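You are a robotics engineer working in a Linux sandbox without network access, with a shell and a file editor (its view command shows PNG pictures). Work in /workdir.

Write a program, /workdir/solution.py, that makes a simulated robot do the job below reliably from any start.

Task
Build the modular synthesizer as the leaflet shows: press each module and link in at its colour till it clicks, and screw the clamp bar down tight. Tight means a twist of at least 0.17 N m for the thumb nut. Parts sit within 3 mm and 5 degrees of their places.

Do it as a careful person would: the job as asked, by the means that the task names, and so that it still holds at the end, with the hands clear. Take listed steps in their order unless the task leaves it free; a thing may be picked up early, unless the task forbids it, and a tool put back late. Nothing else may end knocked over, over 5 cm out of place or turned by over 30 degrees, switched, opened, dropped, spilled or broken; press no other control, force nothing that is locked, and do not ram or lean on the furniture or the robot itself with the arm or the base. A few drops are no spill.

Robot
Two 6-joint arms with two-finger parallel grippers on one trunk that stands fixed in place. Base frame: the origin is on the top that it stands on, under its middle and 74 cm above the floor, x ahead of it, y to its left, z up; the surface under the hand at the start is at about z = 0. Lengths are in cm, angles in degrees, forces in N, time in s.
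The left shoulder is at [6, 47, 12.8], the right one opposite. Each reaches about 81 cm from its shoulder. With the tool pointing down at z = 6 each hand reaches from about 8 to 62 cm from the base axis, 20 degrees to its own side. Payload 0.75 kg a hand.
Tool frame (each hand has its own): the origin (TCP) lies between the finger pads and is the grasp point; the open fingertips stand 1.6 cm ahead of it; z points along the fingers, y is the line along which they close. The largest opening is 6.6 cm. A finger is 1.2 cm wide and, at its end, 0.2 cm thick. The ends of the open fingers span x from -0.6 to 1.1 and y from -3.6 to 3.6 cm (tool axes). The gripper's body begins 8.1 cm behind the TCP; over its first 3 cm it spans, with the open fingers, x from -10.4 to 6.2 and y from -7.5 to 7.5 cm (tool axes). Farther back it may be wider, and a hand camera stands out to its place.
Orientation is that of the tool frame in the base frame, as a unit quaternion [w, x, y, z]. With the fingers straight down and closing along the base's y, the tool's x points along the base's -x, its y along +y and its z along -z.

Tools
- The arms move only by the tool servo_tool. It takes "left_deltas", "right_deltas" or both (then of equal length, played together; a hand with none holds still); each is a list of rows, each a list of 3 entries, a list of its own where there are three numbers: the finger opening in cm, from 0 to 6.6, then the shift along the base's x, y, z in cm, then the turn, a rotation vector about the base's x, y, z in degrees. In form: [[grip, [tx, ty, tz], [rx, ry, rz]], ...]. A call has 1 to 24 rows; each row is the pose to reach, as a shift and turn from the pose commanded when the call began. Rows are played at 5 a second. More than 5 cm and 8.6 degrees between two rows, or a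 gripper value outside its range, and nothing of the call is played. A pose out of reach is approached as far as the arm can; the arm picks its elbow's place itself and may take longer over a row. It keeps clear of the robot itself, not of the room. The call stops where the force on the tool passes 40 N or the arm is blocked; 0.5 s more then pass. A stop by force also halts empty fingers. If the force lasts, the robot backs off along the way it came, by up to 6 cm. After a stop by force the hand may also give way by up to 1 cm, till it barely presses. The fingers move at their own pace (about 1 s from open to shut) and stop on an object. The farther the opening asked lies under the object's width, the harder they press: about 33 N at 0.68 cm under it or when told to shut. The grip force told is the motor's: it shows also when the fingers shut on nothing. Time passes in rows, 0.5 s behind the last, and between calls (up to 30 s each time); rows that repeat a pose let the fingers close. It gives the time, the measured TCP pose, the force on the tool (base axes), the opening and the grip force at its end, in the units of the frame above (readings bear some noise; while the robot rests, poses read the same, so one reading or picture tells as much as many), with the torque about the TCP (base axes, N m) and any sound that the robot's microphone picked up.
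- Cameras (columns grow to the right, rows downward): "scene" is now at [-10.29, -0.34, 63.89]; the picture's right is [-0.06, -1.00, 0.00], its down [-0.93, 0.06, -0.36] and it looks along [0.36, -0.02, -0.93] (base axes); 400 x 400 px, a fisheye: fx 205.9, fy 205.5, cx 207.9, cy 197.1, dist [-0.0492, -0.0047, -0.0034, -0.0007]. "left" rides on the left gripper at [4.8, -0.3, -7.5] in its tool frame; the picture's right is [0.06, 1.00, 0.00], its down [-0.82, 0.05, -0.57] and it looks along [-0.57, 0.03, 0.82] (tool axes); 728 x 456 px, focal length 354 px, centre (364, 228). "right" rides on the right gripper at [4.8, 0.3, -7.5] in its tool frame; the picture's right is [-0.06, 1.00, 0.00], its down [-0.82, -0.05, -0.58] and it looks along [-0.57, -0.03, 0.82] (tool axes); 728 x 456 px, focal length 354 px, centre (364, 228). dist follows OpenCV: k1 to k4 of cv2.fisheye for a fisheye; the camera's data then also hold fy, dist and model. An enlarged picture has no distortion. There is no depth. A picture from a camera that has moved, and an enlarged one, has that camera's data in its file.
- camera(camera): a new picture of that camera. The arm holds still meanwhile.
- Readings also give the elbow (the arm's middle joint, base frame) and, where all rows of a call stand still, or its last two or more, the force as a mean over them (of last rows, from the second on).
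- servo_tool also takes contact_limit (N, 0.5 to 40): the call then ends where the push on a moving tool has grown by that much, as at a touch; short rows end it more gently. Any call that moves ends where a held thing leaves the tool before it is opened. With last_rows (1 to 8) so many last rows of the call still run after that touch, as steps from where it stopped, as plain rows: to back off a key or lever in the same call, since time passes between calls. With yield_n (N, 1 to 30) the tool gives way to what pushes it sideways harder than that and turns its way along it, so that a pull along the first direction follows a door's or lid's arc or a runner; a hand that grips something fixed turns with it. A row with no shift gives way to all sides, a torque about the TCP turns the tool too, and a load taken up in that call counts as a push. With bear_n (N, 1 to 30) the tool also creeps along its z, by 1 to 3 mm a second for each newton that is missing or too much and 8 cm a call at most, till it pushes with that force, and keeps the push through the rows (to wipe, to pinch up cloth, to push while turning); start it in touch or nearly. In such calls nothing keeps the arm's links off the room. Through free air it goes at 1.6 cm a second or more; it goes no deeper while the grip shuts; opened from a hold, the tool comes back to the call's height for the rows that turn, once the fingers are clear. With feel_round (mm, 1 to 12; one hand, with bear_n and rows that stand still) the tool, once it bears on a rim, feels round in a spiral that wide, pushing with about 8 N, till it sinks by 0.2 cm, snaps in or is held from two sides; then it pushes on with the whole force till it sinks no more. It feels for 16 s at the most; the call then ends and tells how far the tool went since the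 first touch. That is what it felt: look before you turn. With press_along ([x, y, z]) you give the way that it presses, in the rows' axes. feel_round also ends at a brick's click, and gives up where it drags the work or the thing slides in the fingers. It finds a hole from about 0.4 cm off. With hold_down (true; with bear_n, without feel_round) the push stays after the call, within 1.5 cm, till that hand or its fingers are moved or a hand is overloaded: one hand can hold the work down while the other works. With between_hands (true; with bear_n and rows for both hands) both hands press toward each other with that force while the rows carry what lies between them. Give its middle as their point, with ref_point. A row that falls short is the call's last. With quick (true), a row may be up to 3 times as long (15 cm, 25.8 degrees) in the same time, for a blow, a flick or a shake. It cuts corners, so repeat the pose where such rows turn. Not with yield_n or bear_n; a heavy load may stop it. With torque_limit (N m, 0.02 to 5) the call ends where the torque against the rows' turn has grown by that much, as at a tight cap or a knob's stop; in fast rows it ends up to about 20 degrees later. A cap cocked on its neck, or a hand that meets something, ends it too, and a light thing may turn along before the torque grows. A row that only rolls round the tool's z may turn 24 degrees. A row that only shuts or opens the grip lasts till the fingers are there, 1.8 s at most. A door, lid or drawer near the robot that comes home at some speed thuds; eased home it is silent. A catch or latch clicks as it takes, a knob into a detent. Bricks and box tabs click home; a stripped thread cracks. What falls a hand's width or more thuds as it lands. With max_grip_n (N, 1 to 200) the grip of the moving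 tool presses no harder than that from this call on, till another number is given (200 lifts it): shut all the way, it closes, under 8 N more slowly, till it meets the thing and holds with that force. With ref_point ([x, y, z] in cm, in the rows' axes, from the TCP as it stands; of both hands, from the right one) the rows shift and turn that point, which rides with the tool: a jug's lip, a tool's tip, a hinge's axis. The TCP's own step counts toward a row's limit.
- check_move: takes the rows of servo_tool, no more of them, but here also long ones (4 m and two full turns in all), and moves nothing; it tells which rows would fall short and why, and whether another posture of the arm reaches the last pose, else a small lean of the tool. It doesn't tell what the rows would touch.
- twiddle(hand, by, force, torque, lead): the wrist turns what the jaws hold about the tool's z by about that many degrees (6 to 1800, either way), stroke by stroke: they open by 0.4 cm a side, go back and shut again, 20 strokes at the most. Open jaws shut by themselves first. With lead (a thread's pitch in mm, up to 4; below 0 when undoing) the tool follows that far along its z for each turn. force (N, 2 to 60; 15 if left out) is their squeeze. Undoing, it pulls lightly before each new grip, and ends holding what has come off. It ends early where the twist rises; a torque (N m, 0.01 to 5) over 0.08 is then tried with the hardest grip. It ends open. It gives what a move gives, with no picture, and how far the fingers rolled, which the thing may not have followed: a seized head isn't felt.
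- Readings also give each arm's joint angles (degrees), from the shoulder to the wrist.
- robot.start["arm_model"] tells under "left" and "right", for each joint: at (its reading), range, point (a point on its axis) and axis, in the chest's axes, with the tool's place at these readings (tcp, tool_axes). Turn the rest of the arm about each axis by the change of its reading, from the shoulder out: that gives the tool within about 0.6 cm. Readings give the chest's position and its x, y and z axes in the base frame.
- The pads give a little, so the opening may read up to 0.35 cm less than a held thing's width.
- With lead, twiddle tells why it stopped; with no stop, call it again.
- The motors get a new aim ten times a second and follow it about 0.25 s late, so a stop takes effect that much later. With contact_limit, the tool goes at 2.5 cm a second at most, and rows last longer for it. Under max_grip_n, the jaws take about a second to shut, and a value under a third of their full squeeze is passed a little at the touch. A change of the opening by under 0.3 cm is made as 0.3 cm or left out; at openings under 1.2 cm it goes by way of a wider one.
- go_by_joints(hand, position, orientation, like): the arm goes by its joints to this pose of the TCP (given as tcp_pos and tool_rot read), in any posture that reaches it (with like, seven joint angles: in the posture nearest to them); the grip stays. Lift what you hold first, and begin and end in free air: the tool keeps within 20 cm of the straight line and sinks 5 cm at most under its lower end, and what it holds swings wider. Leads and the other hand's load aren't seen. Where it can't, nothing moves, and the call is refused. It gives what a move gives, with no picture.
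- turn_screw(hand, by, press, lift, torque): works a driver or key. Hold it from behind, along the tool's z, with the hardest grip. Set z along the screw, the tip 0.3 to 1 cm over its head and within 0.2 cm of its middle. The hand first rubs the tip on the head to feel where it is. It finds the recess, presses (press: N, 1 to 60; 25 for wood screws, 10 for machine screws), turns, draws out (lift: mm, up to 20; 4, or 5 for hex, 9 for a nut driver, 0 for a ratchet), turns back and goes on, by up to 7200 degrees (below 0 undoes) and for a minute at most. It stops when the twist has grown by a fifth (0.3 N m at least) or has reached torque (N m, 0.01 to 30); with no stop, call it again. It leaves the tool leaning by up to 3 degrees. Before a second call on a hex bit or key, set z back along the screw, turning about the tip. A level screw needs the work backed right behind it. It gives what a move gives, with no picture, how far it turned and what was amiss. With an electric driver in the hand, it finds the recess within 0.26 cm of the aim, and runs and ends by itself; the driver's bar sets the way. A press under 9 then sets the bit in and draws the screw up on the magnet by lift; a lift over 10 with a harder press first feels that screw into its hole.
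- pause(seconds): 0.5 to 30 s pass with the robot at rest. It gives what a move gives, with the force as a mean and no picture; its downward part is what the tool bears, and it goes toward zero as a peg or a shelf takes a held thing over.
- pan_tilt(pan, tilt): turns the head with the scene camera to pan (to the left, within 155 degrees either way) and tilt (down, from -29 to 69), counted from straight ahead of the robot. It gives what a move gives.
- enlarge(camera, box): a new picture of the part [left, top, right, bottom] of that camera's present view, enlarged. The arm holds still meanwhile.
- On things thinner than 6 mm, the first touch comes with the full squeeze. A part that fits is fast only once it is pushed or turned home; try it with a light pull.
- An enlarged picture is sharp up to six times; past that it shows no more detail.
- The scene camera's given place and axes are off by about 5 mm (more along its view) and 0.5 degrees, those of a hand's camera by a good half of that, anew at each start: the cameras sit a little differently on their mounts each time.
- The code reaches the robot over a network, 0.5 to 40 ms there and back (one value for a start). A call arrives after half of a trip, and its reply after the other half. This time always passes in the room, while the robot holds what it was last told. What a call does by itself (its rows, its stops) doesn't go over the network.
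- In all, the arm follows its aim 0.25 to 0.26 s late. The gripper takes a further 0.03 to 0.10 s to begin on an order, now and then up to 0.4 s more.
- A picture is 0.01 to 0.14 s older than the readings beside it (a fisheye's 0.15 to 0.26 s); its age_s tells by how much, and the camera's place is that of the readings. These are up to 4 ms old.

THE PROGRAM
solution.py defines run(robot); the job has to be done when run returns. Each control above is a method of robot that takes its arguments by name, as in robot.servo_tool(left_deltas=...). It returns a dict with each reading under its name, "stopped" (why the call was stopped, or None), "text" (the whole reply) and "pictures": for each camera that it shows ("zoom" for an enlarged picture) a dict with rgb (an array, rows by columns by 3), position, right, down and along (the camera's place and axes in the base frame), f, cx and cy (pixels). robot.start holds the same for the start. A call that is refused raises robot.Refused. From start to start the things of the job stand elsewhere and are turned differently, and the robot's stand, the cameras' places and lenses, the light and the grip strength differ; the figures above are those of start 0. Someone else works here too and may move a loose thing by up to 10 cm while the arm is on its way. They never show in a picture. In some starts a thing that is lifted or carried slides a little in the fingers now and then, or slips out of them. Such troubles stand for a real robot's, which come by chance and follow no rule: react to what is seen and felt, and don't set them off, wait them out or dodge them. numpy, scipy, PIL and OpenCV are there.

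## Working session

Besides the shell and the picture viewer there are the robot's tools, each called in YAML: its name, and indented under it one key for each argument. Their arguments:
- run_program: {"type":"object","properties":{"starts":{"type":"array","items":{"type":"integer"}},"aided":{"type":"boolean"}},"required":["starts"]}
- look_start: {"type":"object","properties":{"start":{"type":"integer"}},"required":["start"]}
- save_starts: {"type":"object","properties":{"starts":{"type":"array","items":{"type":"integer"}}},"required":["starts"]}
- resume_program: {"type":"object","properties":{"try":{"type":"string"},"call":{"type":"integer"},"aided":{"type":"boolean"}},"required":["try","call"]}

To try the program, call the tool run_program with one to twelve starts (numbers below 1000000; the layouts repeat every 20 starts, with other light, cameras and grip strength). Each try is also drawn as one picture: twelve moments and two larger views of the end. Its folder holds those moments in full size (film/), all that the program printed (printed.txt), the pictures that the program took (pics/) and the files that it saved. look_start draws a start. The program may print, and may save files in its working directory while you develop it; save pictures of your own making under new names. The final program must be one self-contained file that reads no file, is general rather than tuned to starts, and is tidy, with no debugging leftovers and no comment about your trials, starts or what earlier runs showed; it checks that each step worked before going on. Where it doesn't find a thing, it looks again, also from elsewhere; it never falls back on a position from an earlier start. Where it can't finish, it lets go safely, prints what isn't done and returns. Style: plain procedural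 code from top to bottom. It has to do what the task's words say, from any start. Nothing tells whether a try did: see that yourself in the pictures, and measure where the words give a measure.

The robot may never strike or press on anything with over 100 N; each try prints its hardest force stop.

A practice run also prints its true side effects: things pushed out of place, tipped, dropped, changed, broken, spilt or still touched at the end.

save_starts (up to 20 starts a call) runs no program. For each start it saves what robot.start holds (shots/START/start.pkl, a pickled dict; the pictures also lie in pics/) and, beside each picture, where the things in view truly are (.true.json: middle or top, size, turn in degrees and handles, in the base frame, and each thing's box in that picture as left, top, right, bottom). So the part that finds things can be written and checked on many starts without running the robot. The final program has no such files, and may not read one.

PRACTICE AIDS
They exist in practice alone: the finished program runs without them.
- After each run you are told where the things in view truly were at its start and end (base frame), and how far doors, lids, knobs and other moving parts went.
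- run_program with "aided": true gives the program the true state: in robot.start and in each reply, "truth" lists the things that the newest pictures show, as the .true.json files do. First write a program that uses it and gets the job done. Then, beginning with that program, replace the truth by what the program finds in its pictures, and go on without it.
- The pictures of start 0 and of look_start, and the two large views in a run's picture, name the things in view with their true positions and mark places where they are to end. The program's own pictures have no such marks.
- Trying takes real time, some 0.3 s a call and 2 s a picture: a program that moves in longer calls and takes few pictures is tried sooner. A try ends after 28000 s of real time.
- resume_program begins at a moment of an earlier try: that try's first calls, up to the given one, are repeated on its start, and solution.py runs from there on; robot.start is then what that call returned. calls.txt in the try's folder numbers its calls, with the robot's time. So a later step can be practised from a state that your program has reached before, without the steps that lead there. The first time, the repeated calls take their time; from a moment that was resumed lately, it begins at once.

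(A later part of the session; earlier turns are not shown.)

View /workdir/runs/002_start1/pics/000_scene.png

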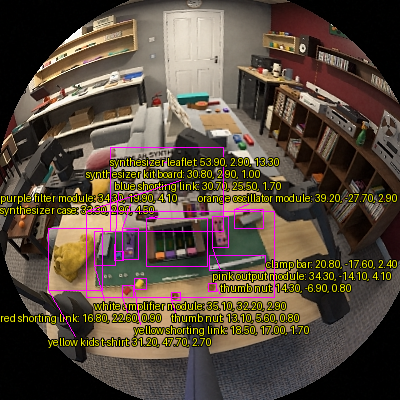

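View /workdir/runs/002_start1/pics/000_right.png

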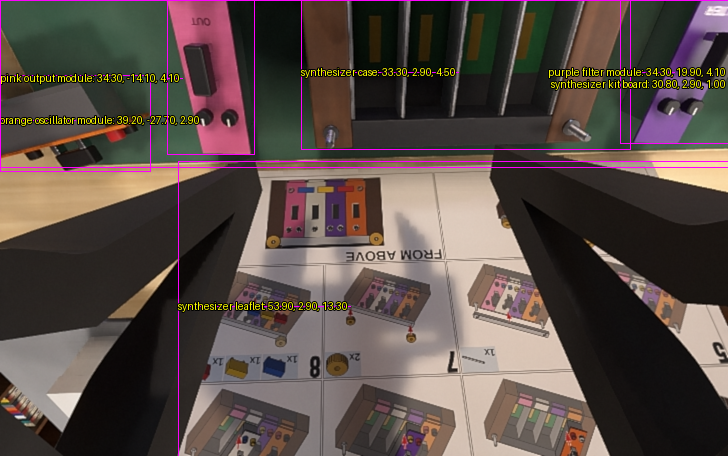

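```bash
cd /workdir; python3 -c "
import json,pickle
for s in range(20):
    th={}
    for c in ['scene','left','right']:
        for t in json.load(open(f'shots/{s}/pics/000_{c}.true.json'))['things']:
            th[(t['name'],tuple(t['centre']))]=t
    st=pickle.load(open(f'shots/{s}/start.pkl','rb'))
    print('--- start',s, st['left_tcp_pos'],st['right_tcp_pos'],st['head pan, tilt'],st['chest position'], st['pictures']['scene']['position'])
    for k in sorted(th):
        t=th[k]
        print('  ',t['name'],t['centre'],t.get('size'),t.get('yaw'),t.get('tilt'),t.get('foot_top_z'), {a:b for a,b in t.items() if a not in ('name','centre','size','yaw','tilt','foot_top_z','box','corners','own_corners','neck','lies_open','top_z')})
"
```

```text
--- start 0 [29.07, 34.82, 28.62] [28.67, -1.83, 23.34] [-3.4, 68.8] [-0.0, 0.01, 12.8] [-10.29  -0.34  63.89]
   blue shorting link [10.6, 25.8, 0.6] [3.0, 1.2, 2.6] 124.0 90 [0.0, 1.2] {}
   clamp bar [20.8, -17.6, 2.4] [20.0, 1.4, 0.9] -90.0 0 [1.9, 2.8] {}
   orange oscillator module [36.3, -26.0, 2.9] [3.6, 12.8, 6.0] -144.0 86 [0.9, 4.9] {}
   pink output module [31.6, -12.4, 2.9] [3.6, 12.8, 6.0] 98.0 86 [0.9, 4.9] {}
   purple filter module [35.4, 20.5, 2.9] [3.6, 12.8, 6.0] 75.0 86 [0.9, 4.9] {}
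   red shorting link [9.7, 20.0, 0.6] [3.0, 1.2, 2.6] 174.0 90 [0.0, 1.2] {}
   synthesizer case [33.3, 2.9, 4.5] [20.6, 14.0, 6.7] -90.0 0 [1.1, 7.8] {}
   synthesizer kit board [30.8, 2.9, 1.0] [66.0, 25.0, 1.9] -90.0 0 [0.0, 1.9] {}
   synthesizer leaflet [54.5, -0.9, 13.3] [42.0, 19.3, 26.5] -90.0 0 [0.0, 26.5] {}
   white amplifier module [38.8, 30.6, 2.9] [3.6, 12.8, 6.0] 56.0 86 [0.9, 4.9] {}
   yellow kids t-shirt [31.2, 47.7, 2.7] None None None None {}
--- start 1 [31.12, 28.02, 30.59] [34.94, -4.41, 23.67] [-10.9, 45.3] [0.01, 0.01, 12.8] [-7.79 -1.59 66.81]
   blue shorting link [30.7, 25.5, 1.7] [3.0, 1.2, 2.6] 107.0 90 [1.1, 2.3] {}
   clamp bar [20.8, -17.6, 2.4] [20.0, 1.4, 0.9] -90.0 0 [1.9, 2.8] {}
   orange oscillator module [39.2, -27.7, 2.9] [3.6, 12.8, 6.0] -168.0 86 [0.9, 4.9] {}
   pink output module [34.3, -14.1, 4.1] [3.6, 12.8, 6.0] -93.0 0 [1.1, 7.1] {}
   purple filter module [34.3, 19.9, 4.1] [3.6, 12.8, 6.0] -92.0 0 [1.1, 7.1] {}
   red shorting link [16.8, 22.6, 0.9] [3.0, 1.2, 2.6] -45.0 102 [0.0, 1.7] {}
   synthesizer case [33.3, 2.9, 4.5] [20.6, 14.0, 6.7] -90.0 0 [1.1, 7.8] {}
   synthesizer kit board [30.8, 2.9, 1.0] [66.0, 25.0, 1.9] -90.0 0 [0.0, 1.9] {}
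   synthesizer leaflet [53.9, 2.9, 13.3] [42.0, 19.3, 26.5] -90.0 0 [0.0, 26.5] {}
   thumb nut [13.1, 5.6, 0.8] [2.5, 2.5, 1.6] -75.0 0 [0.0, 1.6] {}
   thumb nut [14.3, -6.9, 0.8] [2.5, 2.5, 1.6] -117.0 0 [0.0, 1.6] {}
   white amplifier module [35.1, 32.2, 2.9] [3.6, 12.8, 6.0] -96.0 86 [0.9, 4.9] {}
   yellow kids t-shirt [31.2, 47.7, 2.7] None None None None {}
   yellow shorting link [18.5, 17.0, 1.7] [3.0, 1.2, 2.6] 144.0 90 [1.1, 2.3] {}
--- start 2 [31.31, 34.95, 28.48] [39.48, -47.01, 20.2] [3.3, 49.0] [0.02, 0.01, 12.8] [-7.99  0.46 66.28]
   blue shorting link [19.1, 26.8, 1.7] [3.0, 1.2, 2.6] -161.0 90 [1.1, 2.3] {}
   clamp bar [20.8, -17.6, 2.4] [20.0, 1.4, 0.9] -90.0 0 [1.9, 2.8] {}
   orange oscillator module [32.8, -30.5, 2.8] [3.6, 12.8, 6.0] -64.0 88 [-0.1, 5.7] {}
   pink output module [34.3, -14.1, 4.1] [3.6, 12.8, 6.0] -93.0 0 [1.1, 7.1] {}
   purple filter module [34.3, 19.9, 4.1] [3.6, 12.8, 6.0] -92.0 0 [1.1, 7.1] {}
   red shorting link [7.6, 21.3, 0.6] [3.0, 1.2, 2.6] -63.0 90 [0.0, 1.2] {}
   stickers stock case [73.5, -25.0, 4.0] [12.0, 30.0, 8.0] 0.0 0 [0.0, 8.0] {}
   synthesizer case [33.3, 2.9, 4.5] [20.6, 14.0, 6.7] -90.0 0 [1.1, 7.8] {}
   synthesizer kit board [30.8, 2.9, 1.0] [66.0, 25.0, 1.9] -90.0 0 [0.0, 1.9] {}
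   synthesizer leaflet [53.9, 2.9, 13.3] [42.0, 19.3, 26.5] -90.0 0 [0.0, 26.5] {}
   thumb nut [13.4, 9.1, 0.8] [2.5, 2.5, 1.6] -69.0 0 [0.0, 1.6] {}
   thumb nut [15.1, 2.1, 0.8] [2.5, 2.5, 1.6] -45.0 0 [0.0, 1.6] {}
   white amplifier module [34.3, 28.4, 4.1] [3.6, 12.8, 6.0] -88.0 0 [1.1, 7.1] {}
   yellow kids t-shirt [31.2, 47.7, 2.7] None None None None {}
   yellow shorting link [12.9, 15.5, 0.6] [3.0, 1.2, 2.6] -111.0 90 [0.0, 1.2] {}
--- start 3 [33.12, 12.35, 27.51] [31.54, -15.95, 28.3] [9.7, 68.8] [-0.01, -0.0, 12.78] [-10.36   0.96  63.89]
   blue shorting link [14.5, 27.6, 0.6] [3.0, 1.2, 2.6] -56.0 90 [0.0, 1.2] {}
   clamp bar [20.8, -27.6, 2.4] [20.0, 1.4, 0.9] -90.0 0 [1.9, 2.8] {}
   orange oscillator module [30.3, -38.3, 2.9] [3.6, 12.8, 6.0] 54.0 86 [0.9, 4.9] {}
   pink output module [35.4, -27.9, 2.9] [3.6, 12.8, 6.0] 78.0 86 [0.9, 4.9] {}
   purple filter module [34.3, 9.9, 4.1] [3.6, 12.8, 6.0] -92.0 0 [1.1, 7.1] {}
   red shorting link [22.5, 10.0, 1.7] [3.0, 1.2, 2.6] 166.0 90 [1.1, 2.3] {}
   synthesizer case [33.3, -7.1, 4.5] [20.6, 14.0, 6.7] -90.0 0 [1.1, 7.8] {}
   synthesizer kit board [30.8, -7.1, 1.0] [66.0, 25.0, 1.9] -90.0 0 [0.0, 1.9] {}
   synthesizer leaflet [54.2, -8.6, 13.3] [42.0, 19.3, 26.5] -89.0 0 [0.0, 26.5] {}
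   thumb nut [14.4, -23.9, 0.8] [2.5, 2.5, 1.6] 47.0 0 [0.0, 1.6] {}
   white amplifier module [36.2, 16.1, 2.9] [3.6, 12.8, 6.0] 98.0 86 [0.9, 4.9] {}
   yellow kids t-shirt [31.2, 37.7, 2.7] None None None None {}
--- start 4 [30.15, 18.54, 26.02] [33.87, -9.5, 23.49] [-28.2, 68.1] [-0.03, 0.0, 12.8] [-10.89  -2.75  63.95]
   blue shorting link [19.3, 23.9, 1.7] [3.0, 1.2, 2.6] -15.0 90 [1.1, 2.3] {}
   clamp bar [20.8, -27.6, 2.4] [20.0, 1.4, 0.9] -90.0 0 [1.9, 2.8] {}
   orange oscillator module [25.2, -39.4, 2.9] [3.6, 12.8, 6.0] -1.0 86 [0.9, 4.9] {}
   pink output module [32.7, -21.6, 2.9] [3.6, 12.8, 6.0] 84.0 86 [0.9, 4.9] {}
   purple filter module [34.3, 9.9, 4.1] [3.6, 12.8, 6.0] -92.0 0 [1.1, 7.1] {}
   red shorting link [11.6, 17.8, 0.6] [3.0, 1.2, 2.6] 147.0 90 [0.0, 1.2] {}
   synthesizer case [33.3, -7.1, 4.5] [20.6, 14.0, 6.7] -90.0 0 [1.1, 7.8] {}
   synthesizer kit board [30.8, -7.1, 1.0] [66.0, 25.0, 1.9] -90.0 0 [0.0, 1.9] {}
   synthesizer leaflet [54.8, -4.8, 13.3] [42.0, 19.3, 26.5] -90.0 0 [0.0, 26.5] {}
   white amplifier module [36.5, 20.1, 2.9] [3.6, 12.8, 6.0] 75.0 86 [0.9, 4.9] {}
   yellow kids t-shirt [31.2, 37.7, 2.7] None None None None {}
   yellow shorting link [22.3, 6.9, 2.4] [3.0, 1.2, 2.6] -90.0 0 [1.1, 3.7] {}
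--- start 5 [33.03, 12.52, 23.51] [34.97, -22.88, 23.65] [-24.9, 68.8] [0.01, -0.01, 12.81] [-10.81  -2.4   63.88]
   blue shorting link [21.3, 23.8, 1.7] [3.0, 1.2, 2.6] 14.0 90 [1.1, 2.3] {}
   clamp bar [20.8, -27.6, 2.4] [20.0, 1.4, 0.9] -90.0 0 [1.9, 2.8] {}
   orange oscillator module [36.0, -35.0, 2.9] [3.6, 12.8, 6.0] 147.0 86 [0.9, 4.9] {}
   pink output module [34.3, -24.1, 4.1] [3.6, 12.8, 6.0] -93.0 0 [1.1, 7.1] {}
   purple filter module [34.1, 11.9, 2.9] [3.6, 12.8, 6.0] -83.0 86 [0.9, 4.9] {}
   red shorting link [24.3, 13.1, 1.7] [3.0, 1.2, 2.6] -90.0 90 [1.1, 2.3] {}
   stickers stock case [73.5, -35.0, 4.0] [12.0, 30.0, 8.0] 0.0 0 [0.0, 8.0] {}
   synthesizer case [33.3, -7.1, 4.5] [20.6, 14.0, 6.7] -90.0 0 [1.1, 7.8] {}
   synthesizer kit board [30.8, -7.1, 1.0] [66.0, 25.0, 1.9] -90.0 0 [0.0, 1.9] {}
   synthesizer leaflet [54.6, -6.5, 13.3] [42.0, 19.3, 26.5] -91.0 0 [0.0, 26.5] {}
   white amplifier module [34.3, 18.4, 4.1] [3.6, 12.8, 6.0] -88.0 0 [1.1, 7.1] {}
   yellow kids t-shirt [31.2, 37.7, 2.7] None None None None {}
   yellow shorting link [8.9, 6.6, 0.6] [3.0, 1.2, 2.6] -96.0 90 [0.0, 1.2] {}
--- start 6 [32.85, 30.21, 23.7] [34.37, -7.36, 23.37] [-4.2, 56.7] [0.01, -0.0, 12.8] [-8.8  -0.53 65.25]
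   blue shorting link [8.7, 25.1, 0.6] [3.0, 1.2, 2.6] -123.0 90 [0.0, 1.2] {}
   clamp bar [20.8, -17.6, 2.4] [20.0, 1.4, 0.9] -90.0 0 [1.9, 2.8] {}
   orange oscillator module [27.8, -26.2, 2.9] [3.6, 12.8, 6.0] 168.0 86 [0.9, 4.9] {}
   pink output module [31.2, -10.9, 2.9] [3.6, 12.8, 6.0] -93.0 86 [0.9, 4.9] {}
   purple filter module [34.3, 19.9, 4.1] [3.6, 12.8, 6.0] -92.0 0 [1.1, 7.1] {}
   red shorting link [19.9, 25.4, 1.7] [3.0, 1.2, 2.6] 2.0 90 [1.1, 2.3] {}
   synthesizer case [33.3, 2.9, 4.5] [20.6, 14.0, 6.7] -90.0 0 [1.1, 7.8] {}
   synthesizer kit board [30.8, 2.9, 1.0] [66.0, 25.0, 1.9] -90.0 0 [0.0, 1.9] {}
   synthesizer leaflet [53.9, 2.9, 13.3] [42.0, 19.3, 26.5] -90.0 0 [0.0, 26.5] {}
   white amplifier module [32.6, 31.0, 2.9] [3.6, 12.8, 6.0] -82.0 86 [0.9, 4.9] {}
   yellow kids t-shirt [31.2, 47.7, 2.7] None None None None {}
   yellow shorting link [12.3, 15.3, 0.6] [3.0, 1.2, 2.6] -174.0 90 [0.0, 1.2] {}
--- start 7 [29.95, 18.89, 26.51] [34.52, -6.65, 23.43] [1.7, 68.8] [0.0, 0.0, 12.8] [-10.28   0.17  63.88]
   blue shorting link [4.9, 28.2, 0.6] [3.0, 1.2, 2.6] 78.0 90 [0.0, 1.2] {}
   clamp bar [20.8, -17.6, 2.4] [20.0, 1.4, 0.9] -90.0 0 [1.9, 2.8] {}
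   orange oscillator module [32.4, -28.0, 2.9] [3.6, 12.8, 6.0] 44.0 86 [0.9, 4.9] {}
   pink output module [34.3, -14.1, 4.1] [3.6, 12.8, 6.0] -93.0 0 [1.1, 7.1] {}
   purple filter module [34.3, 19.9, 4.1] [3.6, 12.8, 6.0] -92.0 0 [1.1, 7.1] {}
   red shorting link [7.3, 20.0, 0.6] [3.0, 1.2, 2.6] -126.0 90 [0.0, 1.2] {}
   synthesizer case [33.3, 2.9, 4.5] [20.6, 14.0, 6.7] -90.0 0 [1.1, 7.8] {}
   synthesizer kit board [30.8, 2.9, 1.0] [66.0, 25.0, 1.9] -90.0 0 [0.0, 1.9] {}
   synthesizer leaflet [54.2, 1.6, 13.3] [42.0, 19.3, 26.5] -89.0 0 [0.0, 26.5] {}
   white amplifier module [35.9, 27.4, 2.9] [3.6, 12.8, 6.0] 81.0 86 [0.9, 4.9] {}
   yellow kids t-shirt [31.2, 47.7, 2.7] None None None None {}
   yellow shorting link [16.1, 17.9, 0.6] [3.0, 1.2, 2.6] 160.0 90 [0.0, 1.2] {}
--- start 8 [32.06, 14.8, 23.57] [31.71, -15.34, 23.58] [-16.9, 46.2] [0.0, -0.01, 12.8] [-8.08 -2.4  66.67]
   blue shorting link [17.2, 20.7, 1.2] [3.0, 1.2, 2.6] 33.0 79 [-0.2, 2.5] {}
   clamp bar [20.8, -27.6, 2.4] [20.0, 1.4, 0.9] -90.0 0 [1.9, 2.8] {}
   orange oscillator module [37.8, -35.9, 2.9] [3.6, 12.8, 6.0] 140.0 86 [0.9, 4.9] {}
   pink output module [34.3, -24.1, 4.1] [3.6, 12.8, 6.0] -93.0 0 [1.1, 7.1] {}
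   purple filter module [34.3, 9.9, 4.1] [3.6, 12.8, 6.0] -92.0 0 [1.1, 7.1] {}
   red shorting link [19.5, 12.0, 1.7] [3.0, 1.2, 2.6] 83.0 90 [1.1, 2.3] {}
   synthesizer case [33.3, -7.1, 4.5] [20.6, 14.0, 6.7] -90.0 0 [1.1, 7.8] {}
   synthesizer kit board [30.8, -7.1, 1.0] [66.0, 25.0, 1.9] -90.0 0 [0.0, 1.9] {}
   synthesizer leaflet [53.9, -7.1, 13.3] [42.0, 19.3, 26.5] -90.0 0 [0.0, 26.5] {}
   thumb nut [12.0, -6.3, 0.8] [2.5, 2.5, 1.6] 121.0 0 [0.0, 1.6] {}
   thumb nut [19.0, -6.0, 1.9] [2.5, 2.5, 1.6] -166.0 0 [1.1, 2.7] {}
   white amplifier module [37.7, 20.3, 2.9] [3.6, 12.8, 6.0] 65.0 86 [0.9, 4.9] {}
   yellow kids t-shirt [31.2, 37.7, 2.7] None None None None {}
   yellow shorting link [12.0, 6.3, 0.6] [3.0, 1.2, 2.6] -108.0 90 [0.0, 1.2] {}
--- start 9 [33.38, 11.33, 23.46] [32.24, -14.24, 23.54] [-8.3, 68.8] [0.0, 0.01, 12.8] [-10.34  -0.83  63.88]
   blue shorting link [18.8, 23.1, 1.7] [3.0, 1.2, 2.6] 145.0 90 [1.1, 2.3] {}
   clamp bar [20.8, -27.6, 2.4] [20.0, 1.4, 0.9] -90.0 0 [1.9, 2.8] {}
   orange oscillator module [34.3, -35.3, 2.9] [3.6, 12.8, 6.0] -136.0 86 [0.9, 4.9] {}
   pink output module [29.8, -24.4, 2.9] [3.6, 12.8, 6.0] 73.0 86 [0.9, 4.9] {}
   purple filter module [34.3, 9.9, 4.1] [3.6, 12.8, 6.0] -92.0 0 [1.1, 7.1] {}
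   red shorting link [22.1, 10.1, 1.7] [3.0, 1.2, 2.6] -81.0 90 [1.1, 2.3] {}
   synthesizer case [33.3, -7.1, 4.5] [20.6, 14.0, 6.7] -90.0 0 [1.1, 7.8] {}
   synthesizer kit board [30.8, -7.1, 1.0] [66.0, 25.0, 1.9] -90.0 0 [0.0, 1.9] {}
   synthesizer leaflet [54.7, 2.9, 13.3] [42.0, 19.3, 26.5] -91.0 0 [0.0, 26.5] {}
   white amplifier module [34.3, 18.4, 4.1] [3.6, 12.8, 6.0] -88.0 0 [1.1, 7.1] {}
   yellow kids t-shirt [31.2, 37.7, 2.7] None None None None {}
   yellow shorting link [6.3, 5.8, 0.6] [3.0, 1.2, 2.6] -164.0 90 [0.0, 1.2] {}
--- start 10 [30.59, 17.79, 26.28] [28.54, -3.91, 26.98] [2.6, 49.8] [0.0, -0.01, 12.81] [-8.06  0.36 66.17]
   blue shorting link [14.1, 23.1, 0.6] [3.0, 1.2, 2.6] 10.0 90 [0.0, 1.2] {}
   clamp bar [20.8, -22.6, 2.4] [20.0, 1.4, 0.9] -90.0 0 [1.9, 2.8] {}
   orange oscillator module [40.6, -33.1, 2.9] [3.6, 12.8, 6.0] -151.0 86 [0.9, 4.9] {}
   pink output module [34.4, -16.7, 2.9] [3.6, 12.8, 6.0] -89.0 86 [0.9, 4.9] {}
   purple filter module [35.6, 12.4, 2.9] [3.6, 12.8, 6.0] -97.0 86 [0.9, 4.9] {}
   red shorting link [19.6, 18.8, 1.7] [3.0, 1.2, 2.6] -55.0 90 [1.1, 2.3] {}
   synthesizer case [33.3, -2.1, 4.5] [20.6, 14.0, 6.7] -90.0 0 [1.1, 7.8] {}
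   synthesizer kit board [30.8, -2.1, 1.0] [66.0, 25.0, 1.9] -90.0 0 [0.0, 1.9] {}
   synthesizer leaflet [53.9, -2.1, 13.3] [42.0, 19.3, 26.5] -90.0 0 [0.0, 26.5] {}
   thumb nut [11.9, 0.4, 0.8] [2.5, 2.5, 1.6] 66.0 0 [0.0, 1.6] {}
   thumb nut [12.6, 7.4, 0.8] [2.5, 2.5, 1.6] 83.0 0 [0.0, 1.6] {}
   white amplifier module [35.9, 28.4, 2.9] [3.6, 12.8, 6.0] -81.0 86 [0.9, 4.9] {}
   yellow kids t-shirt [31.2, 42.7, 2.7] None None None None {}
   yellow shorting link [13.7, 12.9, 0.6] [3.0, 1.2, 2.6] 100.0 90 [0.0, 1.2] {}
--- start 11 [30.63, 33.42, 32.13] [28.69, -0.46, 23.45] [-13.5, 68.8] [0.0, 0.01, 12.8] [-10.44  -1.34  63.89]
   blue shorting link [9.5, 19.8, 0.6] [3.0, 1.2, 2.6] -57.0 90 [0.0, 1.2] {}
   clamp bar [20.8, -17.6, 2.4] [20.0, 1.4, 0.9] -90.0 0 [1.9, 2.8] {}
   orange oscillator module [37.1, -25.1, 2.9] [3.6, 12.8, 6.0] -152.0 86 [0.9, 4.9] {}
   pink output module [34.3, -14.1, 4.1] [3.6, 12.8, 6.0] -93.0 0 [1.1, 7.1] {}
   purple filter module [34.3, 19.9, 4.1] [3.6, 12.8, 6.0] -92.0 0 [1.1, 7.1] {}
   red shorting link [17.0, 24.1, 0.9] [3.0, 1.2, 2.6] -111.0 103 [0.0, 1.7] {}
   synthesizer case [33.3, 2.9, 4.5] [20.6, 14.0, 6.7] -90.0 0 [1.1, 7.8] {}
   synthesizer kit board [30.8, 2.9, 1.0] [66.0, 25.0, 1.9] -90.0 0 [0.0, 1.9] {}
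   synthesizer leaflet [53.9, 2.9, 13.3] [42.0, 19.3, 26.5] -90.0 0 [0.0, 26.5] {}
   white amplifier module [34.3, 28.4, 4.1] [3.6, 12.8, 6.0] -88.0 0 [1.1, 7.1] {}
   yellow kids t-shirt [31.2, 47.7, 2.7] None None None None {}
   yellow shorting link [17.7, 16.9, 1.2] [3.0, 1.2, 2.6] 65.0 60 [-0.4, 2.8] {}
--- start 12 [32.72, 13.35, 28.01] [33.27, -11.42, 23.58] [-34.6, 64.1] [-0.01, 0.01, 12.79] [-10.79  -3.59  64.37]
   blue shorting link [24.0, 23.5, 1.7] [3.0, 1.2, 2.6] 35.0 90 [1.1, 2.3] {}
   clamp bar [20.8, -27.6, 2.4] [20.0, 1.4, 0.9] -90.0 0 [1.9, 2.8] {}
   orange oscillator module [39.9, -35.9, 2.9] [3.6, 12.8, 6.0] -122.0 86 [0.9, 4.9] {}
   pink output module [34.3, -24.1, 4.1] [3.6, 12.8, 6.0] -93.0 0 [1.1, 7.1] {}
   purple filter module [34.3, 9.9, 4.1] [3.6, 12.8, 6.0] -92.0 0 [1.1, 7.1] {}
   red shorting link [19.0, 12.3, 1.7] [3.0, 1.2, 2.6] 107.0 90 [1.1, 2.3] {}
   synthesizer case [33.5, -5.6, 4.5] [20.6, 14.0, 6.7] 91.0 0 [1.1, 7.8] {}
   synthesizer kit board [30.8, -7.1, 1.0] [66.0, 25.0, 1.9] -90.0 0 [0.0, 1.9] {}
   synthesizer leaflet [53.9, -7.1, 13.3] [42.0, 19.3, 26.5] -90.0 0 [0.0, 26.5] {}
   white amplifier module [36.2, 16.9, 2.9] [3.6, 12.8, 6.0] 88.0 86 [0.9, 4.9] {}
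   yellow kids t-shirt [31.2, 37.7, 2.7] None None None None {}
   yellow shorting link [11.7, 7.5, 0.6] [3.0, 1.2, 2.6] -88.0 90 [0.0, 1.2] {}
--- start 13 [39.54, 36.4, 27.87] [28.67, -1.56, 23.6] [12.1, 61.3] [-0.0, -0.01, 12.81] [-9.47  1.39 64.69]
   blue shorting link [24.4, 29.1, 1.7] [3.0, 1.2, 2.6] 100.0 90 [1.1, 2.3] {}
   clamp bar [20.8, -17.6, 2.4] [20.0, 1.4, 0.9] -90.0 0 [1.9, 2.8] {}
   orange oscillator module [33.1, -24.7, 2.9] [3.6, 12.8, 6.0] -120.0 86 [0.9, 4.9] {}
   pink output module [34.3, -14.1, 4.1] [3.6, 12.8, 6.0] -93.0 0 [1.1, 7.1] {}
   purple filter module [34.3, 19.9, 4.1] [3.6, 12.8, 6.0] -92.0 0 [1.1, 7.1] {}
   synthesizer case [32.7, 5.3, 4.5] [20.6, 14.0, 6.7] 94.0 0 [1.1, 7.8] {}
   synthesizer kit board [30.8, 2.9, 1.0] [66.0, 25.0, 1.9] -90.0 0 [0.0, 1.9] {}
   synthesizer leaflet [54.8, 0.4, 13.3] [42.0, 19.3, 26.5] -90.0 0 [0.0, 26.5] {}
   thumb nut [13.2, -5.7, 0.8] [2.5, 2.5, 1.6] -149.0 0 [0.0, 1.6] {}
   white amplifier module [34.3, 28.4, 4.1] [3.6, 12.8, 6.0] -88.0 0 [1.1, 7.1] {}
   yellow kids t-shirt [31.2, 47.7, 2.7] None None None None {}
--- start 14 [42.48, 34.13, 23.57] [34.75, -5.09, 23.36] [-10.2, 58.0] [-0.0, -0.01, 12.8] [-9.04 -1.25 65.09]
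   blue shorting link [20.6, 32.6, 1.7] [3.0, 1.2, 2.6] -59.0 90 [1.1, 2.3] {}
   clamp bar [20.8, -17.6, 2.4] [20.0, 1.4, 0.9] -90.0 0 [1.9, 2.8] {}
   orange oscillator module [35.5, -30.3, 2.6] [3.6, 12.8, 6.0] -90.0 63 [-0.4, 5.7] {}
   pink output module [30.6, -17.7, 2.9] [3.6, 12.8, 6.0] 15.0 86 [0.9, 4.9] {}
   purple filter module [34.3, 19.9, 4.1] [3.6, 12.8, 6.0] -92.0 0 [1.1, 7.1] {}
   red shorting link [24.6, 22.6, 1.7] [3.0, 1.2, 2.6] -154.0 90 [1.1, 2.3] {}
   synthesizer case [33.3, 2.9, 4.5] [20.6, 14.0, 6.7] -90.0 0 [1.1, 7.8] {}
   synthesizer kit board [30.8, 2.9, 1.0] [66.0, 25.0, 1.9] -90.0 0 [0.0, 1.9] {}
   synthesizer leaflet [53.9, 2.9, 13.3] [42.0, 19.3, 26.5] -90.0 0 [0.0, 26.5] {}
   thumb nut [15.2, 8.0, 0.8] [2.5, 2.5, 1.6] -100.0 0 [0.0, 1.6] {}
   white amplifier module [34.3, 28.4, 4.1] [3.6, 12.8, 6.0] -88.0 0 [1.1, 7.1] {}
   yellow kids t-shirt [31.2, 47.7, 2.7] None None None None {}
--- start 15 [31.7, 27.36, 29.59] [28.63, -1.88, 23.39] [-25.1, 68.8] [-0.0, 0.01, 12.8] [-10.82  -2.42  63.89]
   blue shorting link [15.8, 34.7, 0.6] [3.0, 1.2, 2.6] 122.0 90 [0.0, 1.2] {}
   clamp bar [20.8, -17.6, 2.4] [20.0, 1.4, 0.9] -90.0 0 [1.9, 2.8] {}
   orange oscillator module [26.1, -27.4, 2.9] [3.6, 12.8, 6.0] -174.0 86 [0.9, 4.9] {}
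   pink output module [34.3, -14.1, 4.1] [3.6, 12.8, 6.0] -93.0 0 [1.1, 7.1] {}
   purple filter module [34.3, 19.9, 4.1] [3.6, 12.8, 6.0] -92.0 0 [1.1, 7.1] {}
   red shorting link [11.2, 20.7, 0.6] [3.0, 1.2, 2.6] 140.0 90 [0.0, 1.2] {}
   synthesizer case [33.3, 2.9, 4.5] [20.6, 14.0, 6.7] -90.0 0 [1.1, 7.8] {}
   synthesizer kit board [30.8, 2.9, 1.0] [66.0, 25.0, 1.9] -90.0 0 [0.0, 1.9] {}
   synthesizer leaflet [54.3, 0.6, 13.3] [42.0, 19.3, 26.5] -89.0 0 [0.0, 26.5] {}
   thumb nut [24.4, -15.2, 1.9] [2.5, 2.5, 1.6] 66.0 0 [1.1, 2.7] {}
   white amplifier module [34.3, 28.4, 4.1] [3.6, 12.8, 6.0] -88.0 0 [1.1, 7.1] {}
   yellow kids t-shirt [31.2, 47.7, 2.7] None None None None {}
   yellow shorting link [22.3, 16.9, 2.4] [3.0, 1.2, 2.6] -90.0 0 [1.1, 3.7] {}
--- start 16 [33.3, 11.84, 26.92] [31.68, -15.43, 23.59] [-33.5, 68.8] [0.0, 0.01, 12.8] [-11.22  -3.16  63.89]
   blue shorting link [12.3, 21.2, 0.6] [3.0, 1.2, 2.6] -33.0 90 [0.0, 1.2] {}
   clamp bar [20.8, -27.6, 2.4] [20.0, 1.4, 0.9] -90.0 0 [1.9, 2.8] {}
   orange oscillator module [38.6, -37.2, 2.9] [3.6, 12.8, 6.0] 8.0 86 [0.9, 4.9] {}
   pink output module [27.3, -28.3, 2.9] [3.6, 12.8, 6.0] 11.0 86 [0.9, 4.9] {}
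   purple filter module [34.3, 9.9, 4.1] [3.6, 12.8, 6.0] -92.0 0 [1.1, 7.1] {}
   red shorting link [19.3, 12.2, 1.7] [3.0, 1.2, 2.6] 85.0 90 [1.1, 2.3] {}
   synthesizer case [33.3, -7.1, 4.5] [20.6, 14.0, 6.7] -90.0 0 [1.1, 7.8] {}
   synthesizer kit board [30.8, -7.1, 1.0] [66.0, 25.0, 1.9] -90.0 0 [0.0, 1.9] {}
   synthesizer leaflet [54.6, -6.5, 13.3] [42.0, 19.3, 26.5] -91.0 0 [0.0, 26.5] {}
   white amplifier module [34.3, 18.4, 4.1] [3.6, 12.8, 6.0] -88.0 0 [1.1, 7.1] {}
   yellow kids t-shirt [31.2, 37.7, 2.7] None None None None {}
   yellow shorting link [16.9, 7.1, 1.1] [3.0, 1.2, 2.6] -176.0 90 [0.0, 2.1] {}
--- start 17 [34.05, 9.09, 23.46] [30.83, -17.12, 23.6] [-0.6, 67.1] [-0.0, 0.0, 12.81] [-10.06  -0.07  64.06]
   blue shorting link [20.6, 22.1, 1.7] [3.0, 1.2, 2.6] 157.0 90 [1.1, 2.3] {}
   clamp bar [20.8, -27.6, 2.4] [20.0, 1.4, 0.9] -90.0 0 [1.9, 2.8] {}
   orange oscillator module [36.6, -37.6, 2.9] [3.6, 12.8, 6.0] 21.0 86 [0.9, 4.9] {}
   pink output module [35.6, -21.8, 2.9] [3.6, 12.8, 6.0] 97.0 86 [0.9, 4.9] {}
   purple filter module [34.3, 9.9, 4.1] [3.6, 12.8, 6.0] -92.0 0 [1.1, 7.1] {}
   red shorting link [14.7, 9.5, 0.6] [3.0, 1.2, 2.6] -74.0 90 [0.0, 1.2] {}
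   synthesizer case [33.3, -7.1, 4.5] [20.6, 14.0, 6.7] -90.0 0 [1.1, 7.8] {}
   synthesizer kit board [30.8, -7.1, 1.0] [66.0, 25.0, 1.9] -90.0 0 [0.0, 1.9] {}
   synthesizer leaflet [53.9, -7.1, 13.3] [42.0, 19.3, 26.5] -90.0 0 [0.0, 26.5] {}
   white amplifier module [34.3, 18.4, 4.1] [3.6, 12.8, 6.0] -88.0 0 [1.1, 7.1] {}
   yellow kids t-shirt [31.2, 37.7, 2.7] None None None None {}
--- start 18 [38.93, 32.6, 23.67] [28.74, -1.59, 23.36] [3.8, 68.8] [-0.01, -0.02, 12.82] [-10.29   0.37  63.88]
   blue shorting link [8.3, 24.5, 0.6] [3.0, 1.2, 2.6] 129.0 90 [0.0, 1.2] {}
   clamp bar [20.8, -17.6, 2.4] [20.0, 1.4, 0.9] -90.0 0 [1.9, 2.8] {}
   orange oscillator module [40.3, -23.1, 2.9] [3.6, 12.8, 6.0] 81.0 86 [0.9, 4.9] {}
   pink output module [34.3, -14.1, 4.1] [3.6, 12.8, 6.0] -93.0 0 [1.1, 7.1] {}
   purple filter module [34.3, 19.9, 4.1] [3.6, 12.8, 6.0] -92.0 0 [1.1, 7.1] {}
   red shorting link [18.4, 25.7, 1.7] [3.0, 1.2, 2.6] 55.0 90 [1.1, 2.3] {}
   synthesizer case [33.3, 2.9, 4.5] [20.6, 14.0, 6.7] -90.0 0 [1.1, 7.8] {}
   synthesizer kit board [30.8, 2.9, 1.0] [66.0, 25.0, 1.9] -90.0 0 [0.0, 1.9] {}
   synthesizer leaflet [53.9, 2.9, 13.3] [42.0, 19.3, 26.5] -90.0 0 [0.0, 26.5] {}
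   white amplifier module [34.3, 28.4, 4.1] [3.6, 12.8, 6.0] -88.0 0 [1.1, 7.1] {}
   yellow kids t-shirt [31.2, 47.7, 2.7] None None None None {}
   yellow shorting link [20.4, 17.3, 1.7] [3.0, 1.2, 2.6] 120.0 90 [1.1, 2.3] {}
--- start 19 [43.17, 40.0, 23.7] [34.71, -5.92, 23.45] [-13.5, 68.8] [-0.0, -0.01, 12.8] [-10.44  -1.34  63.89]
   blue shorting link [19.9, 22.0, 1.7] [3.0, 1.2, 2.6] 83.0 90 [1.1, 2.3] {}
   clamp bar [20.8, -17.6, 2.4] [20.0, 1.4, 0.9] -90.0 0 [1.9, 2.8] {}
   orange oscillator module [36.0, -29.7, 3.0] [3.6, 12.8, 6.0] -78.0 78 [-0.6, 6.5] {}
   pink output module [34.3, -14.1, 4.1] [3.6, 12.8, 6.0] -93.0 0 [1.1, 7.1] {}
   purple filter module [32.3, 20.2, 2.9] [3.6, 12.8, 6.0] -109.0 86 [0.9, 4.9] {}
   red shorting link [10.7, 18.3, 0.6] [3.0, 1.2, 2.6] 93.0 90 [0.0, 1.2] {}
   synthesizer case [31.3, 6.4, 4.5] [20.6, 14.0, 6.7] 2.0 0 [1.1, 7.8] {}
   synthesizer kit board [30.8, 2.9, 1.0] [66.0, 25.0, 1.9] -90.0 0 [0.0, 1.9] {}
   synthesizer leaflet [54.2, 1.8, 13.3] [42.0, 19.3, 26.5] -91.0 0 [0.0, 26.5] {}
   white amplifier module [34.3, 28.4, 4.1] [3.6, 12.8, 6.0] -88.0 0 [1.1, 7.1] {}
   yellow kids t-shirt [31.2, 47.7, 2.7] None None None None {}
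   yellow shorting link [22.3, 16.9, 2.4] [3.0, 1.2, 2.6] -90.0 0 [1.1, 3.7] {}
```

```bash
cd /workdir; cat > solution.py <<'EOF'
import numpy as np, json
from PIL import Image
def run(robot):
    s=robot.start
    print([t['name'] for t in s.get('truth',[])] if 'truth' in s else None)
    print(s.get('truth'))
    print([a for a in dir(robot) if not a.startswith('_')])
    # move the arms outward and up
    rows=lambda d,n:[[6.6,[d[0]*(i+1)/n,d[1]*(i+1)/n,d[2]*(i+1)/n],[0,0,0]] for i in range(n)]
    l=np.array([20,50,30])-np.array(s['left_tcp_pos']); r=np.array([20,-50,30])-np.array(s['right_tcp_pos'])
    o=robot.servo_tool(left_deltas=rows(l,14),right_deltas=rows(r,14))
    print(o['text']); print(o.keys(), list(o['pictures'].keys()))
    o=robot.pan_tilt(pan=0,tilt=50)
    print(o['text']); print(list(o['pictures'].keys()))
    o=robot.camera(camera='scene')
    print(o['text'])
    for box in ([130,110,290,230],[140,120,210,170],[200,120,270,170],[140,160,210,210],[200,160,270,210],[160,200,260,280],[100,200,200,300],[200,200,300,300]):
        o=robot.enlarge(camera='scene',box=box)
        print(o['text']); p=o['pictures']['zoom']; print({a:(b if a!='rgb' else b.shape) for a,b in p.items()})
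    print(o.get('truth'))
EOF
```

```text
(no output)
```

run_program:
  starts: [1]
  aided: true

```text
start 1: the program ran to its end; ended at 5 s after 11 calls; force stops 0; side effects: none; picture: runs/003_start1/film.png
truly, at the start (base frame, cm): synthesizer case middle [33.3, 2.9, 4.5], turned -90.0 degrees; clamp bar middle [20.8, -17.6, 2.4], turned -90.0 degrees; orange oscillator module middle [39.2, -27.7, 2.9], turned -168.0 degrees; purple filter module middle [34.3, 19.9, 4.1], turned -92.0 degrees; white amplifier module middle [35.1, 32.2, 2.9], turned -96.0 degrees; pink output module middle [34.3, -14.1, 4.1], turned -93.0 degrees; thumb nut middle [14.3, -6.9, 0.8], turned -117.0 degrees; thumb nut middle [13.1, 5.6, 0.8], turned -75.0 degrees; red shorting link middle [16.8, 22.6, 0.9], turned -45.0 degrees; yellow shorting link middle [18.5, 17.0, 1.7], turned 144.0 degrees; blue shorting link middle [30.7, 25.5, 1.7], turned 107.0 degrees; synthesizer kit board middle [30.8, 2.9, 1.0], turned -90.0 degrees; synthesizer leaflet middle [53.9, 2.9, 13.3], turned -90.0 degrees; yellow kids t-shirt middle [31.2, 47.7, 2.7], its own corners (two of the hem, then the upper outer ends) [[24.3, 49.2, 0.1], [37.8, 58.7, 0.7], [38.8, 45.0, 0.2], [31.0, 46.4, 0.1]], the middle of its top edge [37.4, 44.9, 0.6], 20% lying open
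truly, at the end (base frame, cm): synthesizer case middle [33.3, 2.9, 4.5], turned -90.0 degrees; clamp bar middle [20.8, -17.6, 2.4], turned -90.0 degrees; orange oscillator module middle [39.2, -27.7, 2.9], turned -168.0 degrees; purple filter module middle [34.3, 19.9, 4.1], turned -92.0 degrees; white amplifier module middle [35.1, 32.2, 2.9], turned -96.0 degrees; pink output module middle [34.3, -14.1, 4.1], turned -93.0 degrees; thumb nut middle [14.3, -6.9, 0.8], turned -117.0 degrees; thumb nut middle [13.1, 5.6, 0.8], turned -75.0 degrees; red shorting link middle [16.8, 22.6, 0.9], turned -45.0 degrees; yellow shorting link middle [18.5, 17.0, 1.7], turned 144.0 degrees; blue shorting link middle [30.7, 25.5, 1.7], turned 107.0 degrees; yellow kids t-shirt middle [31.2, 47.7, 2.7], its own corners (two of the hem, then the upper outer ends) [[24.3, 49.2, 0.1], [37.8, 58.7, 0.7], [38.8, 45.0, 0.2], [31.0, 46.4, 0.1]], the middle of its top edge [37.4, 44.9, 0.6], 20% lying open
 'cx': 190.8, 'cy': 28.0, 'age_s': 0.223, 'rgb': (400, 400, 3)}
3.08 times; it has an f, cx and cy of its own
{'position': array([-8.070e+00, -2.000e-02,  6.614e+01]), 'right': array([-0.0015, -1.    ,  0.    ]), 'down': array([-0.7658,  0.0012, -0.643 ]), 'along': array([ 0.643 , -0.001 , -0.7658]), 'f': 633.6, 'cx': 424.0, 'cy': -7.2, 'age_s': 0.206, 'rgb': (400, 400, 3)}
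3.24 times; it has an f, cx and cy of its own
{'position': array([-8.070e+00, -2.000e-02,  6.614e+01]), 'right': array([-0.0015, -1.    ,  0.    ]), 'down': array([-0.7658,  0.0012, -0.643 ]), 'along': array([ 0.643 , -0.001 , -0.7658]), 'f': 666.9, 'cx': 31.3, 'cy': -9.6, 'age_s': 0.213, 'rgb': (400, 400, 3)}
[{'name': 'synthesizer case', 'centre': [33.3, 2.9, 4.5], 'size': [20.6, 14.0, 6.7], 'yaw': -90.0, 'tilt': 0, 'foot_top_z': [1.1, 7.8]}, {'name': 'clamp bar', 'centre': [20.8, -17.6, 2.4], 'size': [20.0, 1.4, 0.9], 'yaw': -90.0, 'tilt': 0, 'foot_top_z': [1.9, 2.8]}, {'name': 'orange oscillator module', 'centre': [39.2, -27.7, 2.9], 'size': [3.6, 12.8, 6.0], 'yaw': -168.0, 'tilt': 86, 'foot_top_z': [0.9, 4.9]}, {'name': 'purple filter module', 'centre': [34.3, 19.9, 4.1], 'size': [3.6, 12.8, 6.0], 'yaw': -92.0, 'tilt': 0, 'foot_top_z': [1.1, 7.1]}, {'name': 'white amplifier module', 'centre': [35.1, 32.2, 2.9], 'size': [3.6, 12.8, 6.0], 'yaw': -96.0, 'tilt': 86, 'foot_top_z': [0.9, 4.9]}, {'name': 'pink output module', 'centre': [34.3, -14.1, 4.1], 'size': [3.6, 12.8, 6.0], 'yaw': -93.0, 'tilt': 0, 'foot_top_z': [1.1, 7.1]}, {'name': 'thumb nut', 'centre': [14.3, -6.9, 0.8], 'size': [2.5, 2.5, 1.6], 'yaw': -117.0, 'tilt': 0, 'foot_top_z': [0.0, 1.6]}, {'name': 'thumb nut', 'centre': [13.1, 5.6, 0.8], 'size': [2.5, 2.5, 1.6], 'yaw': -75.0, 'tilt': 0, 'foot_top_z': [0.0, 1.6]}, {'name': 'red shorting link', 'centre': [16.8, 22.6, 0.9], 'size': [3.0, 1.2, 2.6], 'yaw': -45.0, 'tilt': 102, 'foot_top_z': [0.0, 1.7]}, {'name': 'yellow shorting link', 'centre': [18.5, 17.0, 1.7], 'size': [3.0, 1.2, 2.6], 'yaw': 144.0, 'tilt': 90, 'foot_top_z': [1.1, 2.3]}, {'name': 'blue shorting link', 'centre': [30.7, 25.5, 1.7], 'size': [3.0, 1.2, 2.6], 'yaw': 107.0, 'tilt': 90, 'foot_top_z':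 [1.1, 2.3]}, {'name': 'yellow kids t-shirt', 'centre': [31.2, 47.7, 2.7], 'corners': [[20.3, 48.0, 0.3], [38.0, 37.0, 4.4], [44.6, 45.6, 0.6], [27.8, 60.2, 0.5]], 'top_z': 8.7, 'own_corners': [[24.3, 49.2, 0.1], [37.8, 58.7, 0.7], [38.8, 45.0, 0.2], [31.0, 46.4, 0.1]], 'lies_open': 0.2, 'neck': [37.4, 44.9, 0.6]}]
```

```bash
cd /workdir; ls -R runs/003_start1 | head -60; cut -c1-400 runs/003_start1/printed.txt | sed -n 3,45p; cat runs/003_start1/calls.txt | cut -c1-200
```

```text
runs/003_start1:
calls.txt
film
film.png
pics
printed.txt
solution.py

runs/003_start1/film:
00_0s.png
01_0s.png
02_0s.png
03_5s.png
04_5s.png
05_5s.png
06_5s.png
07_5s.png
08_5s.png
09_5s.png
10_5s.png
11_5s.png

runs/003_start1/pics:
000_left.json
000_left.png
000_right.json
000_right.png
000_scene.json
000_scene.png
003_scene.json
003_scene.png
004_zoom.json
004_zoom.png
005_zoom.json
005_zoom.png
006_zoom.json
006_zoom.png
007_zoom.json
007_zoom.png
008_zoom.json
008_zoom.png
009_zoom.json
009_zoom.png
010_zoom.json
010_zoom.png
011_zoom.json
011_zoom.png
['Refused', 'start']
time_s: 3.4
left_tcp_pos: [20.1, 50.05, 30.47]
left_tool_rot: [-0.003, 0.0, 1.0, 0.0]
left_contact_force: [4.4, -0.3, 5.3]
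left_ft_torque: [0.07, -0.12, 0.07]
left_width: 6.61
left_grip_force: 0.1
left_joint angles: [-12.1, -37.7, 0.0, 107.7, -0.1, 110.4, -12.1]
left_elbow: [-7.29, 44.2, 40.21]
right_tcp_pos: [19.98, -50.11, 30.77]
right_tool_rot: [-0.005, -0.002, 1.0, 0.006]
right_contact_force: [1.9, 0.2, 0.0]
right_ft_torque: [-0.05, -0.08, -0.16]
right_width: 6.61
right_grip_force: 0.1
right_joint angles: [-13.3, -37.4, 0.0, 106.9, 0.6, 111.2, -13.4]
right_elbow: [-7.1, -43.9, 40.21]
left joints allow a turn about the tool's z of: [160.0, -180.0]
right joints allow a turn about the tool's z of: [190.0, -160.0]
chest position: [0.01, 0.01, 12.8]
chest axes: [[1.0, 0.0, 0.0], [0.0, 1.0, 0.0], [0.0, 0.0, 1.0]]
head pan, tilt: [-10.9, 45.3]
dict_keys(['stopped', 'text', 'time_s', 'left_tcp_pos', 'left_tool_rot', 'left_contact_force', 'left_ft_torque', 'left_width', 'left_grip_force', 'left_joint angles', 'left_elbow', 'right_tcp_pos', 'right_tool_rot', 'right_contact_force', 'right_ft_torque', 'right_width', 'right_grip_force', 'right_joint angles', 'right_elbow', "left joints allow a turn about the tool's z of", "right joints allow 
time_s: 4.6
left_tcp_pos: [20.08, 50.05, 30.46]
left_tool_rot: [-0.003, 0.0, 1.0, 0.0]
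left_contact_force: [3.6, -0.9, 5.0]
left_ft_torque: [0.06, -0.11, 0.1]
left_width: 6.61
left_grip_force: 0.1
left_joint angles: [-12.1, -37.7, 0.0, 107.7, -0.1, 110.4, -12.2]
left_elbow: [-7.29, 44.09, 40.2]
right_tcp_pos: [19.95, -50.12, 30.79]
right_tool_rot: [-0.005, -0.003, 1.0, 0.007]
right_contact_force: [1.3, 1.8, -2.4]
right_ft_torque: [-0.11, -0.07, -0.16]
right_width: 6.61
right_grip_force: 0.1
right_joint angles: [-13.5, -37.5, 0.0, 106.9, 0.7, 111.3, -13.7]
right_elbow: [-7.18, -43.79, 40.21]
chest position: [0.01, 0.01, 12.8]
chest axes: [[1.0, 0.0, 0.0], [0.0, 1.0, 0.0], [0.0, 0.0, 1.0]]
1 3.4 s servo_tool
2 4.6 s pan_tilt
3 4.6 s camera
4 4.6 s enlarge
5 4.7 s enlarge
6 4.7 s enlarge
7 4.8 s enlarge
8 4.8 s enlarge
9 4.8 s enlarge
10 4.9 s enlarge
11 4.9 s enlarge
```

View /workdir/runs/003_start1/film.png

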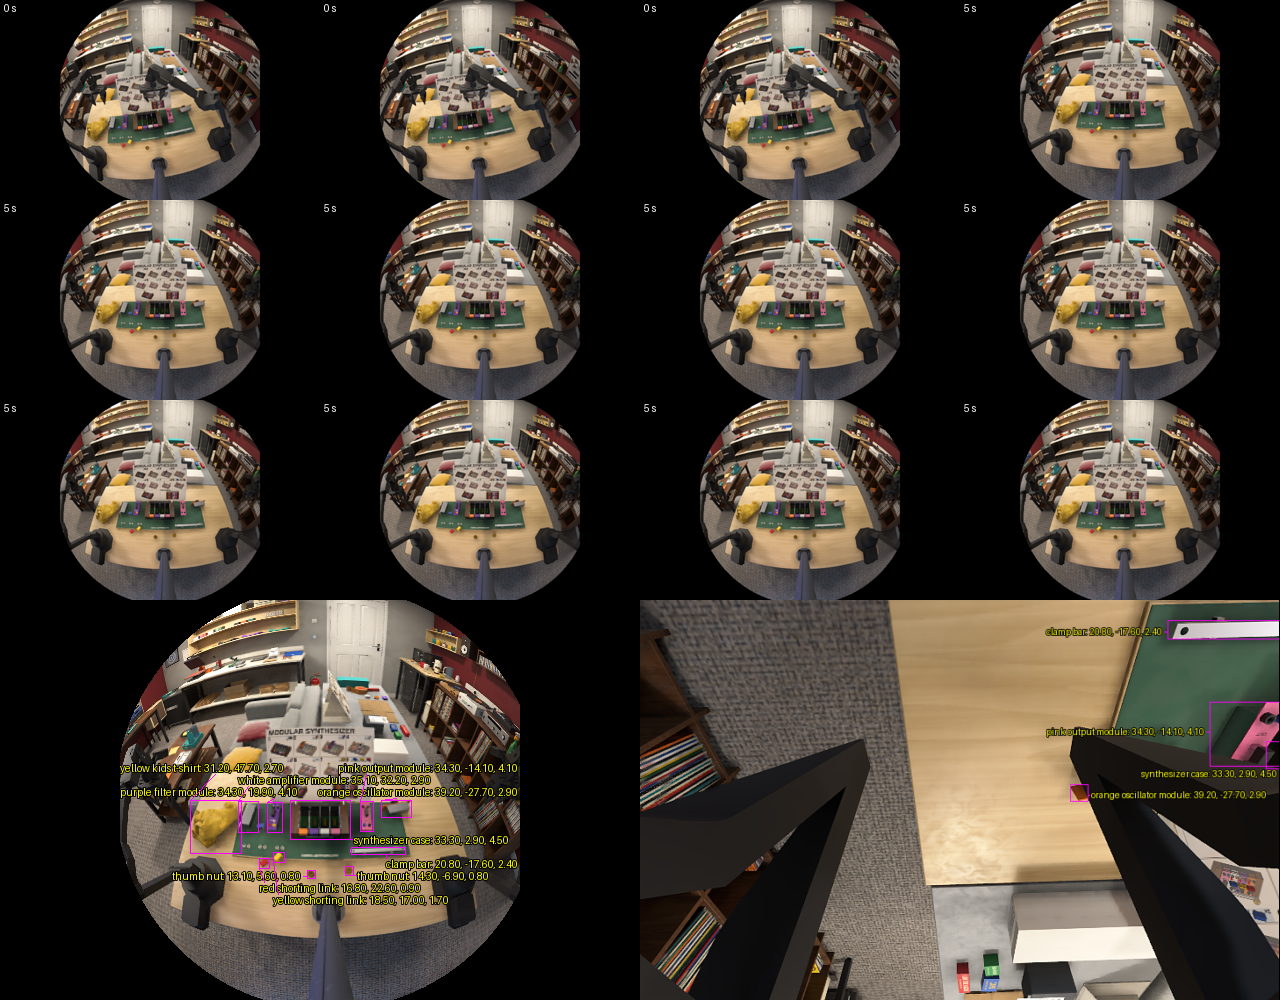

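```bash
cd /workdir; mkdir -p tools view; cat > tools/mont.py <<'EOF'
import sys
from PIL import Image
def mont(paths,out,cols=3,scale=1.0):
    ims=[Image.open(p).convert('RGB') if isinstance(p,str) else Image.fromarray(p) for p in paths]
    ims=[i.resize((int(i.width*scale),int(i.height*scale)),Image.LANCZOS) for i in ims]
    w=max(i.width for i in ims);h=max(i.height for i in ims)
    rows=(len(ims)+cols-1)//cols
    M=Image.new('RGB',(w*cols,h*rows))
    for k,i in enumerate(ims): M.paste(i,((k%cols)*w,(k//cols)*h))
    M.save(out)
if __name__=='__main__':
    mont(sys.argv[4:],sys.argv[1],int(sys.argv[2]),float(sys.argv[3]))
EOF
python3 tools/mont.py view/a.png 3 1.1 runs/003_start1/pics/00[4-9]_zoom.png runs/003_start1/pics/01*_zoom.png; cat runs/003_start1/pics/005_zoom.json
```

```text
{"position": [-8.06, -0.02, 66.14], "right": [-0.0015, -1.0, 0.0], "down": [-0.7658, 0.0012, -0.6431], "along": [0.6431, -0.001, -0.7658], "f": 1062.1, "cx": 388.4, "cy": 491.2, "age_s": 0.219}
```

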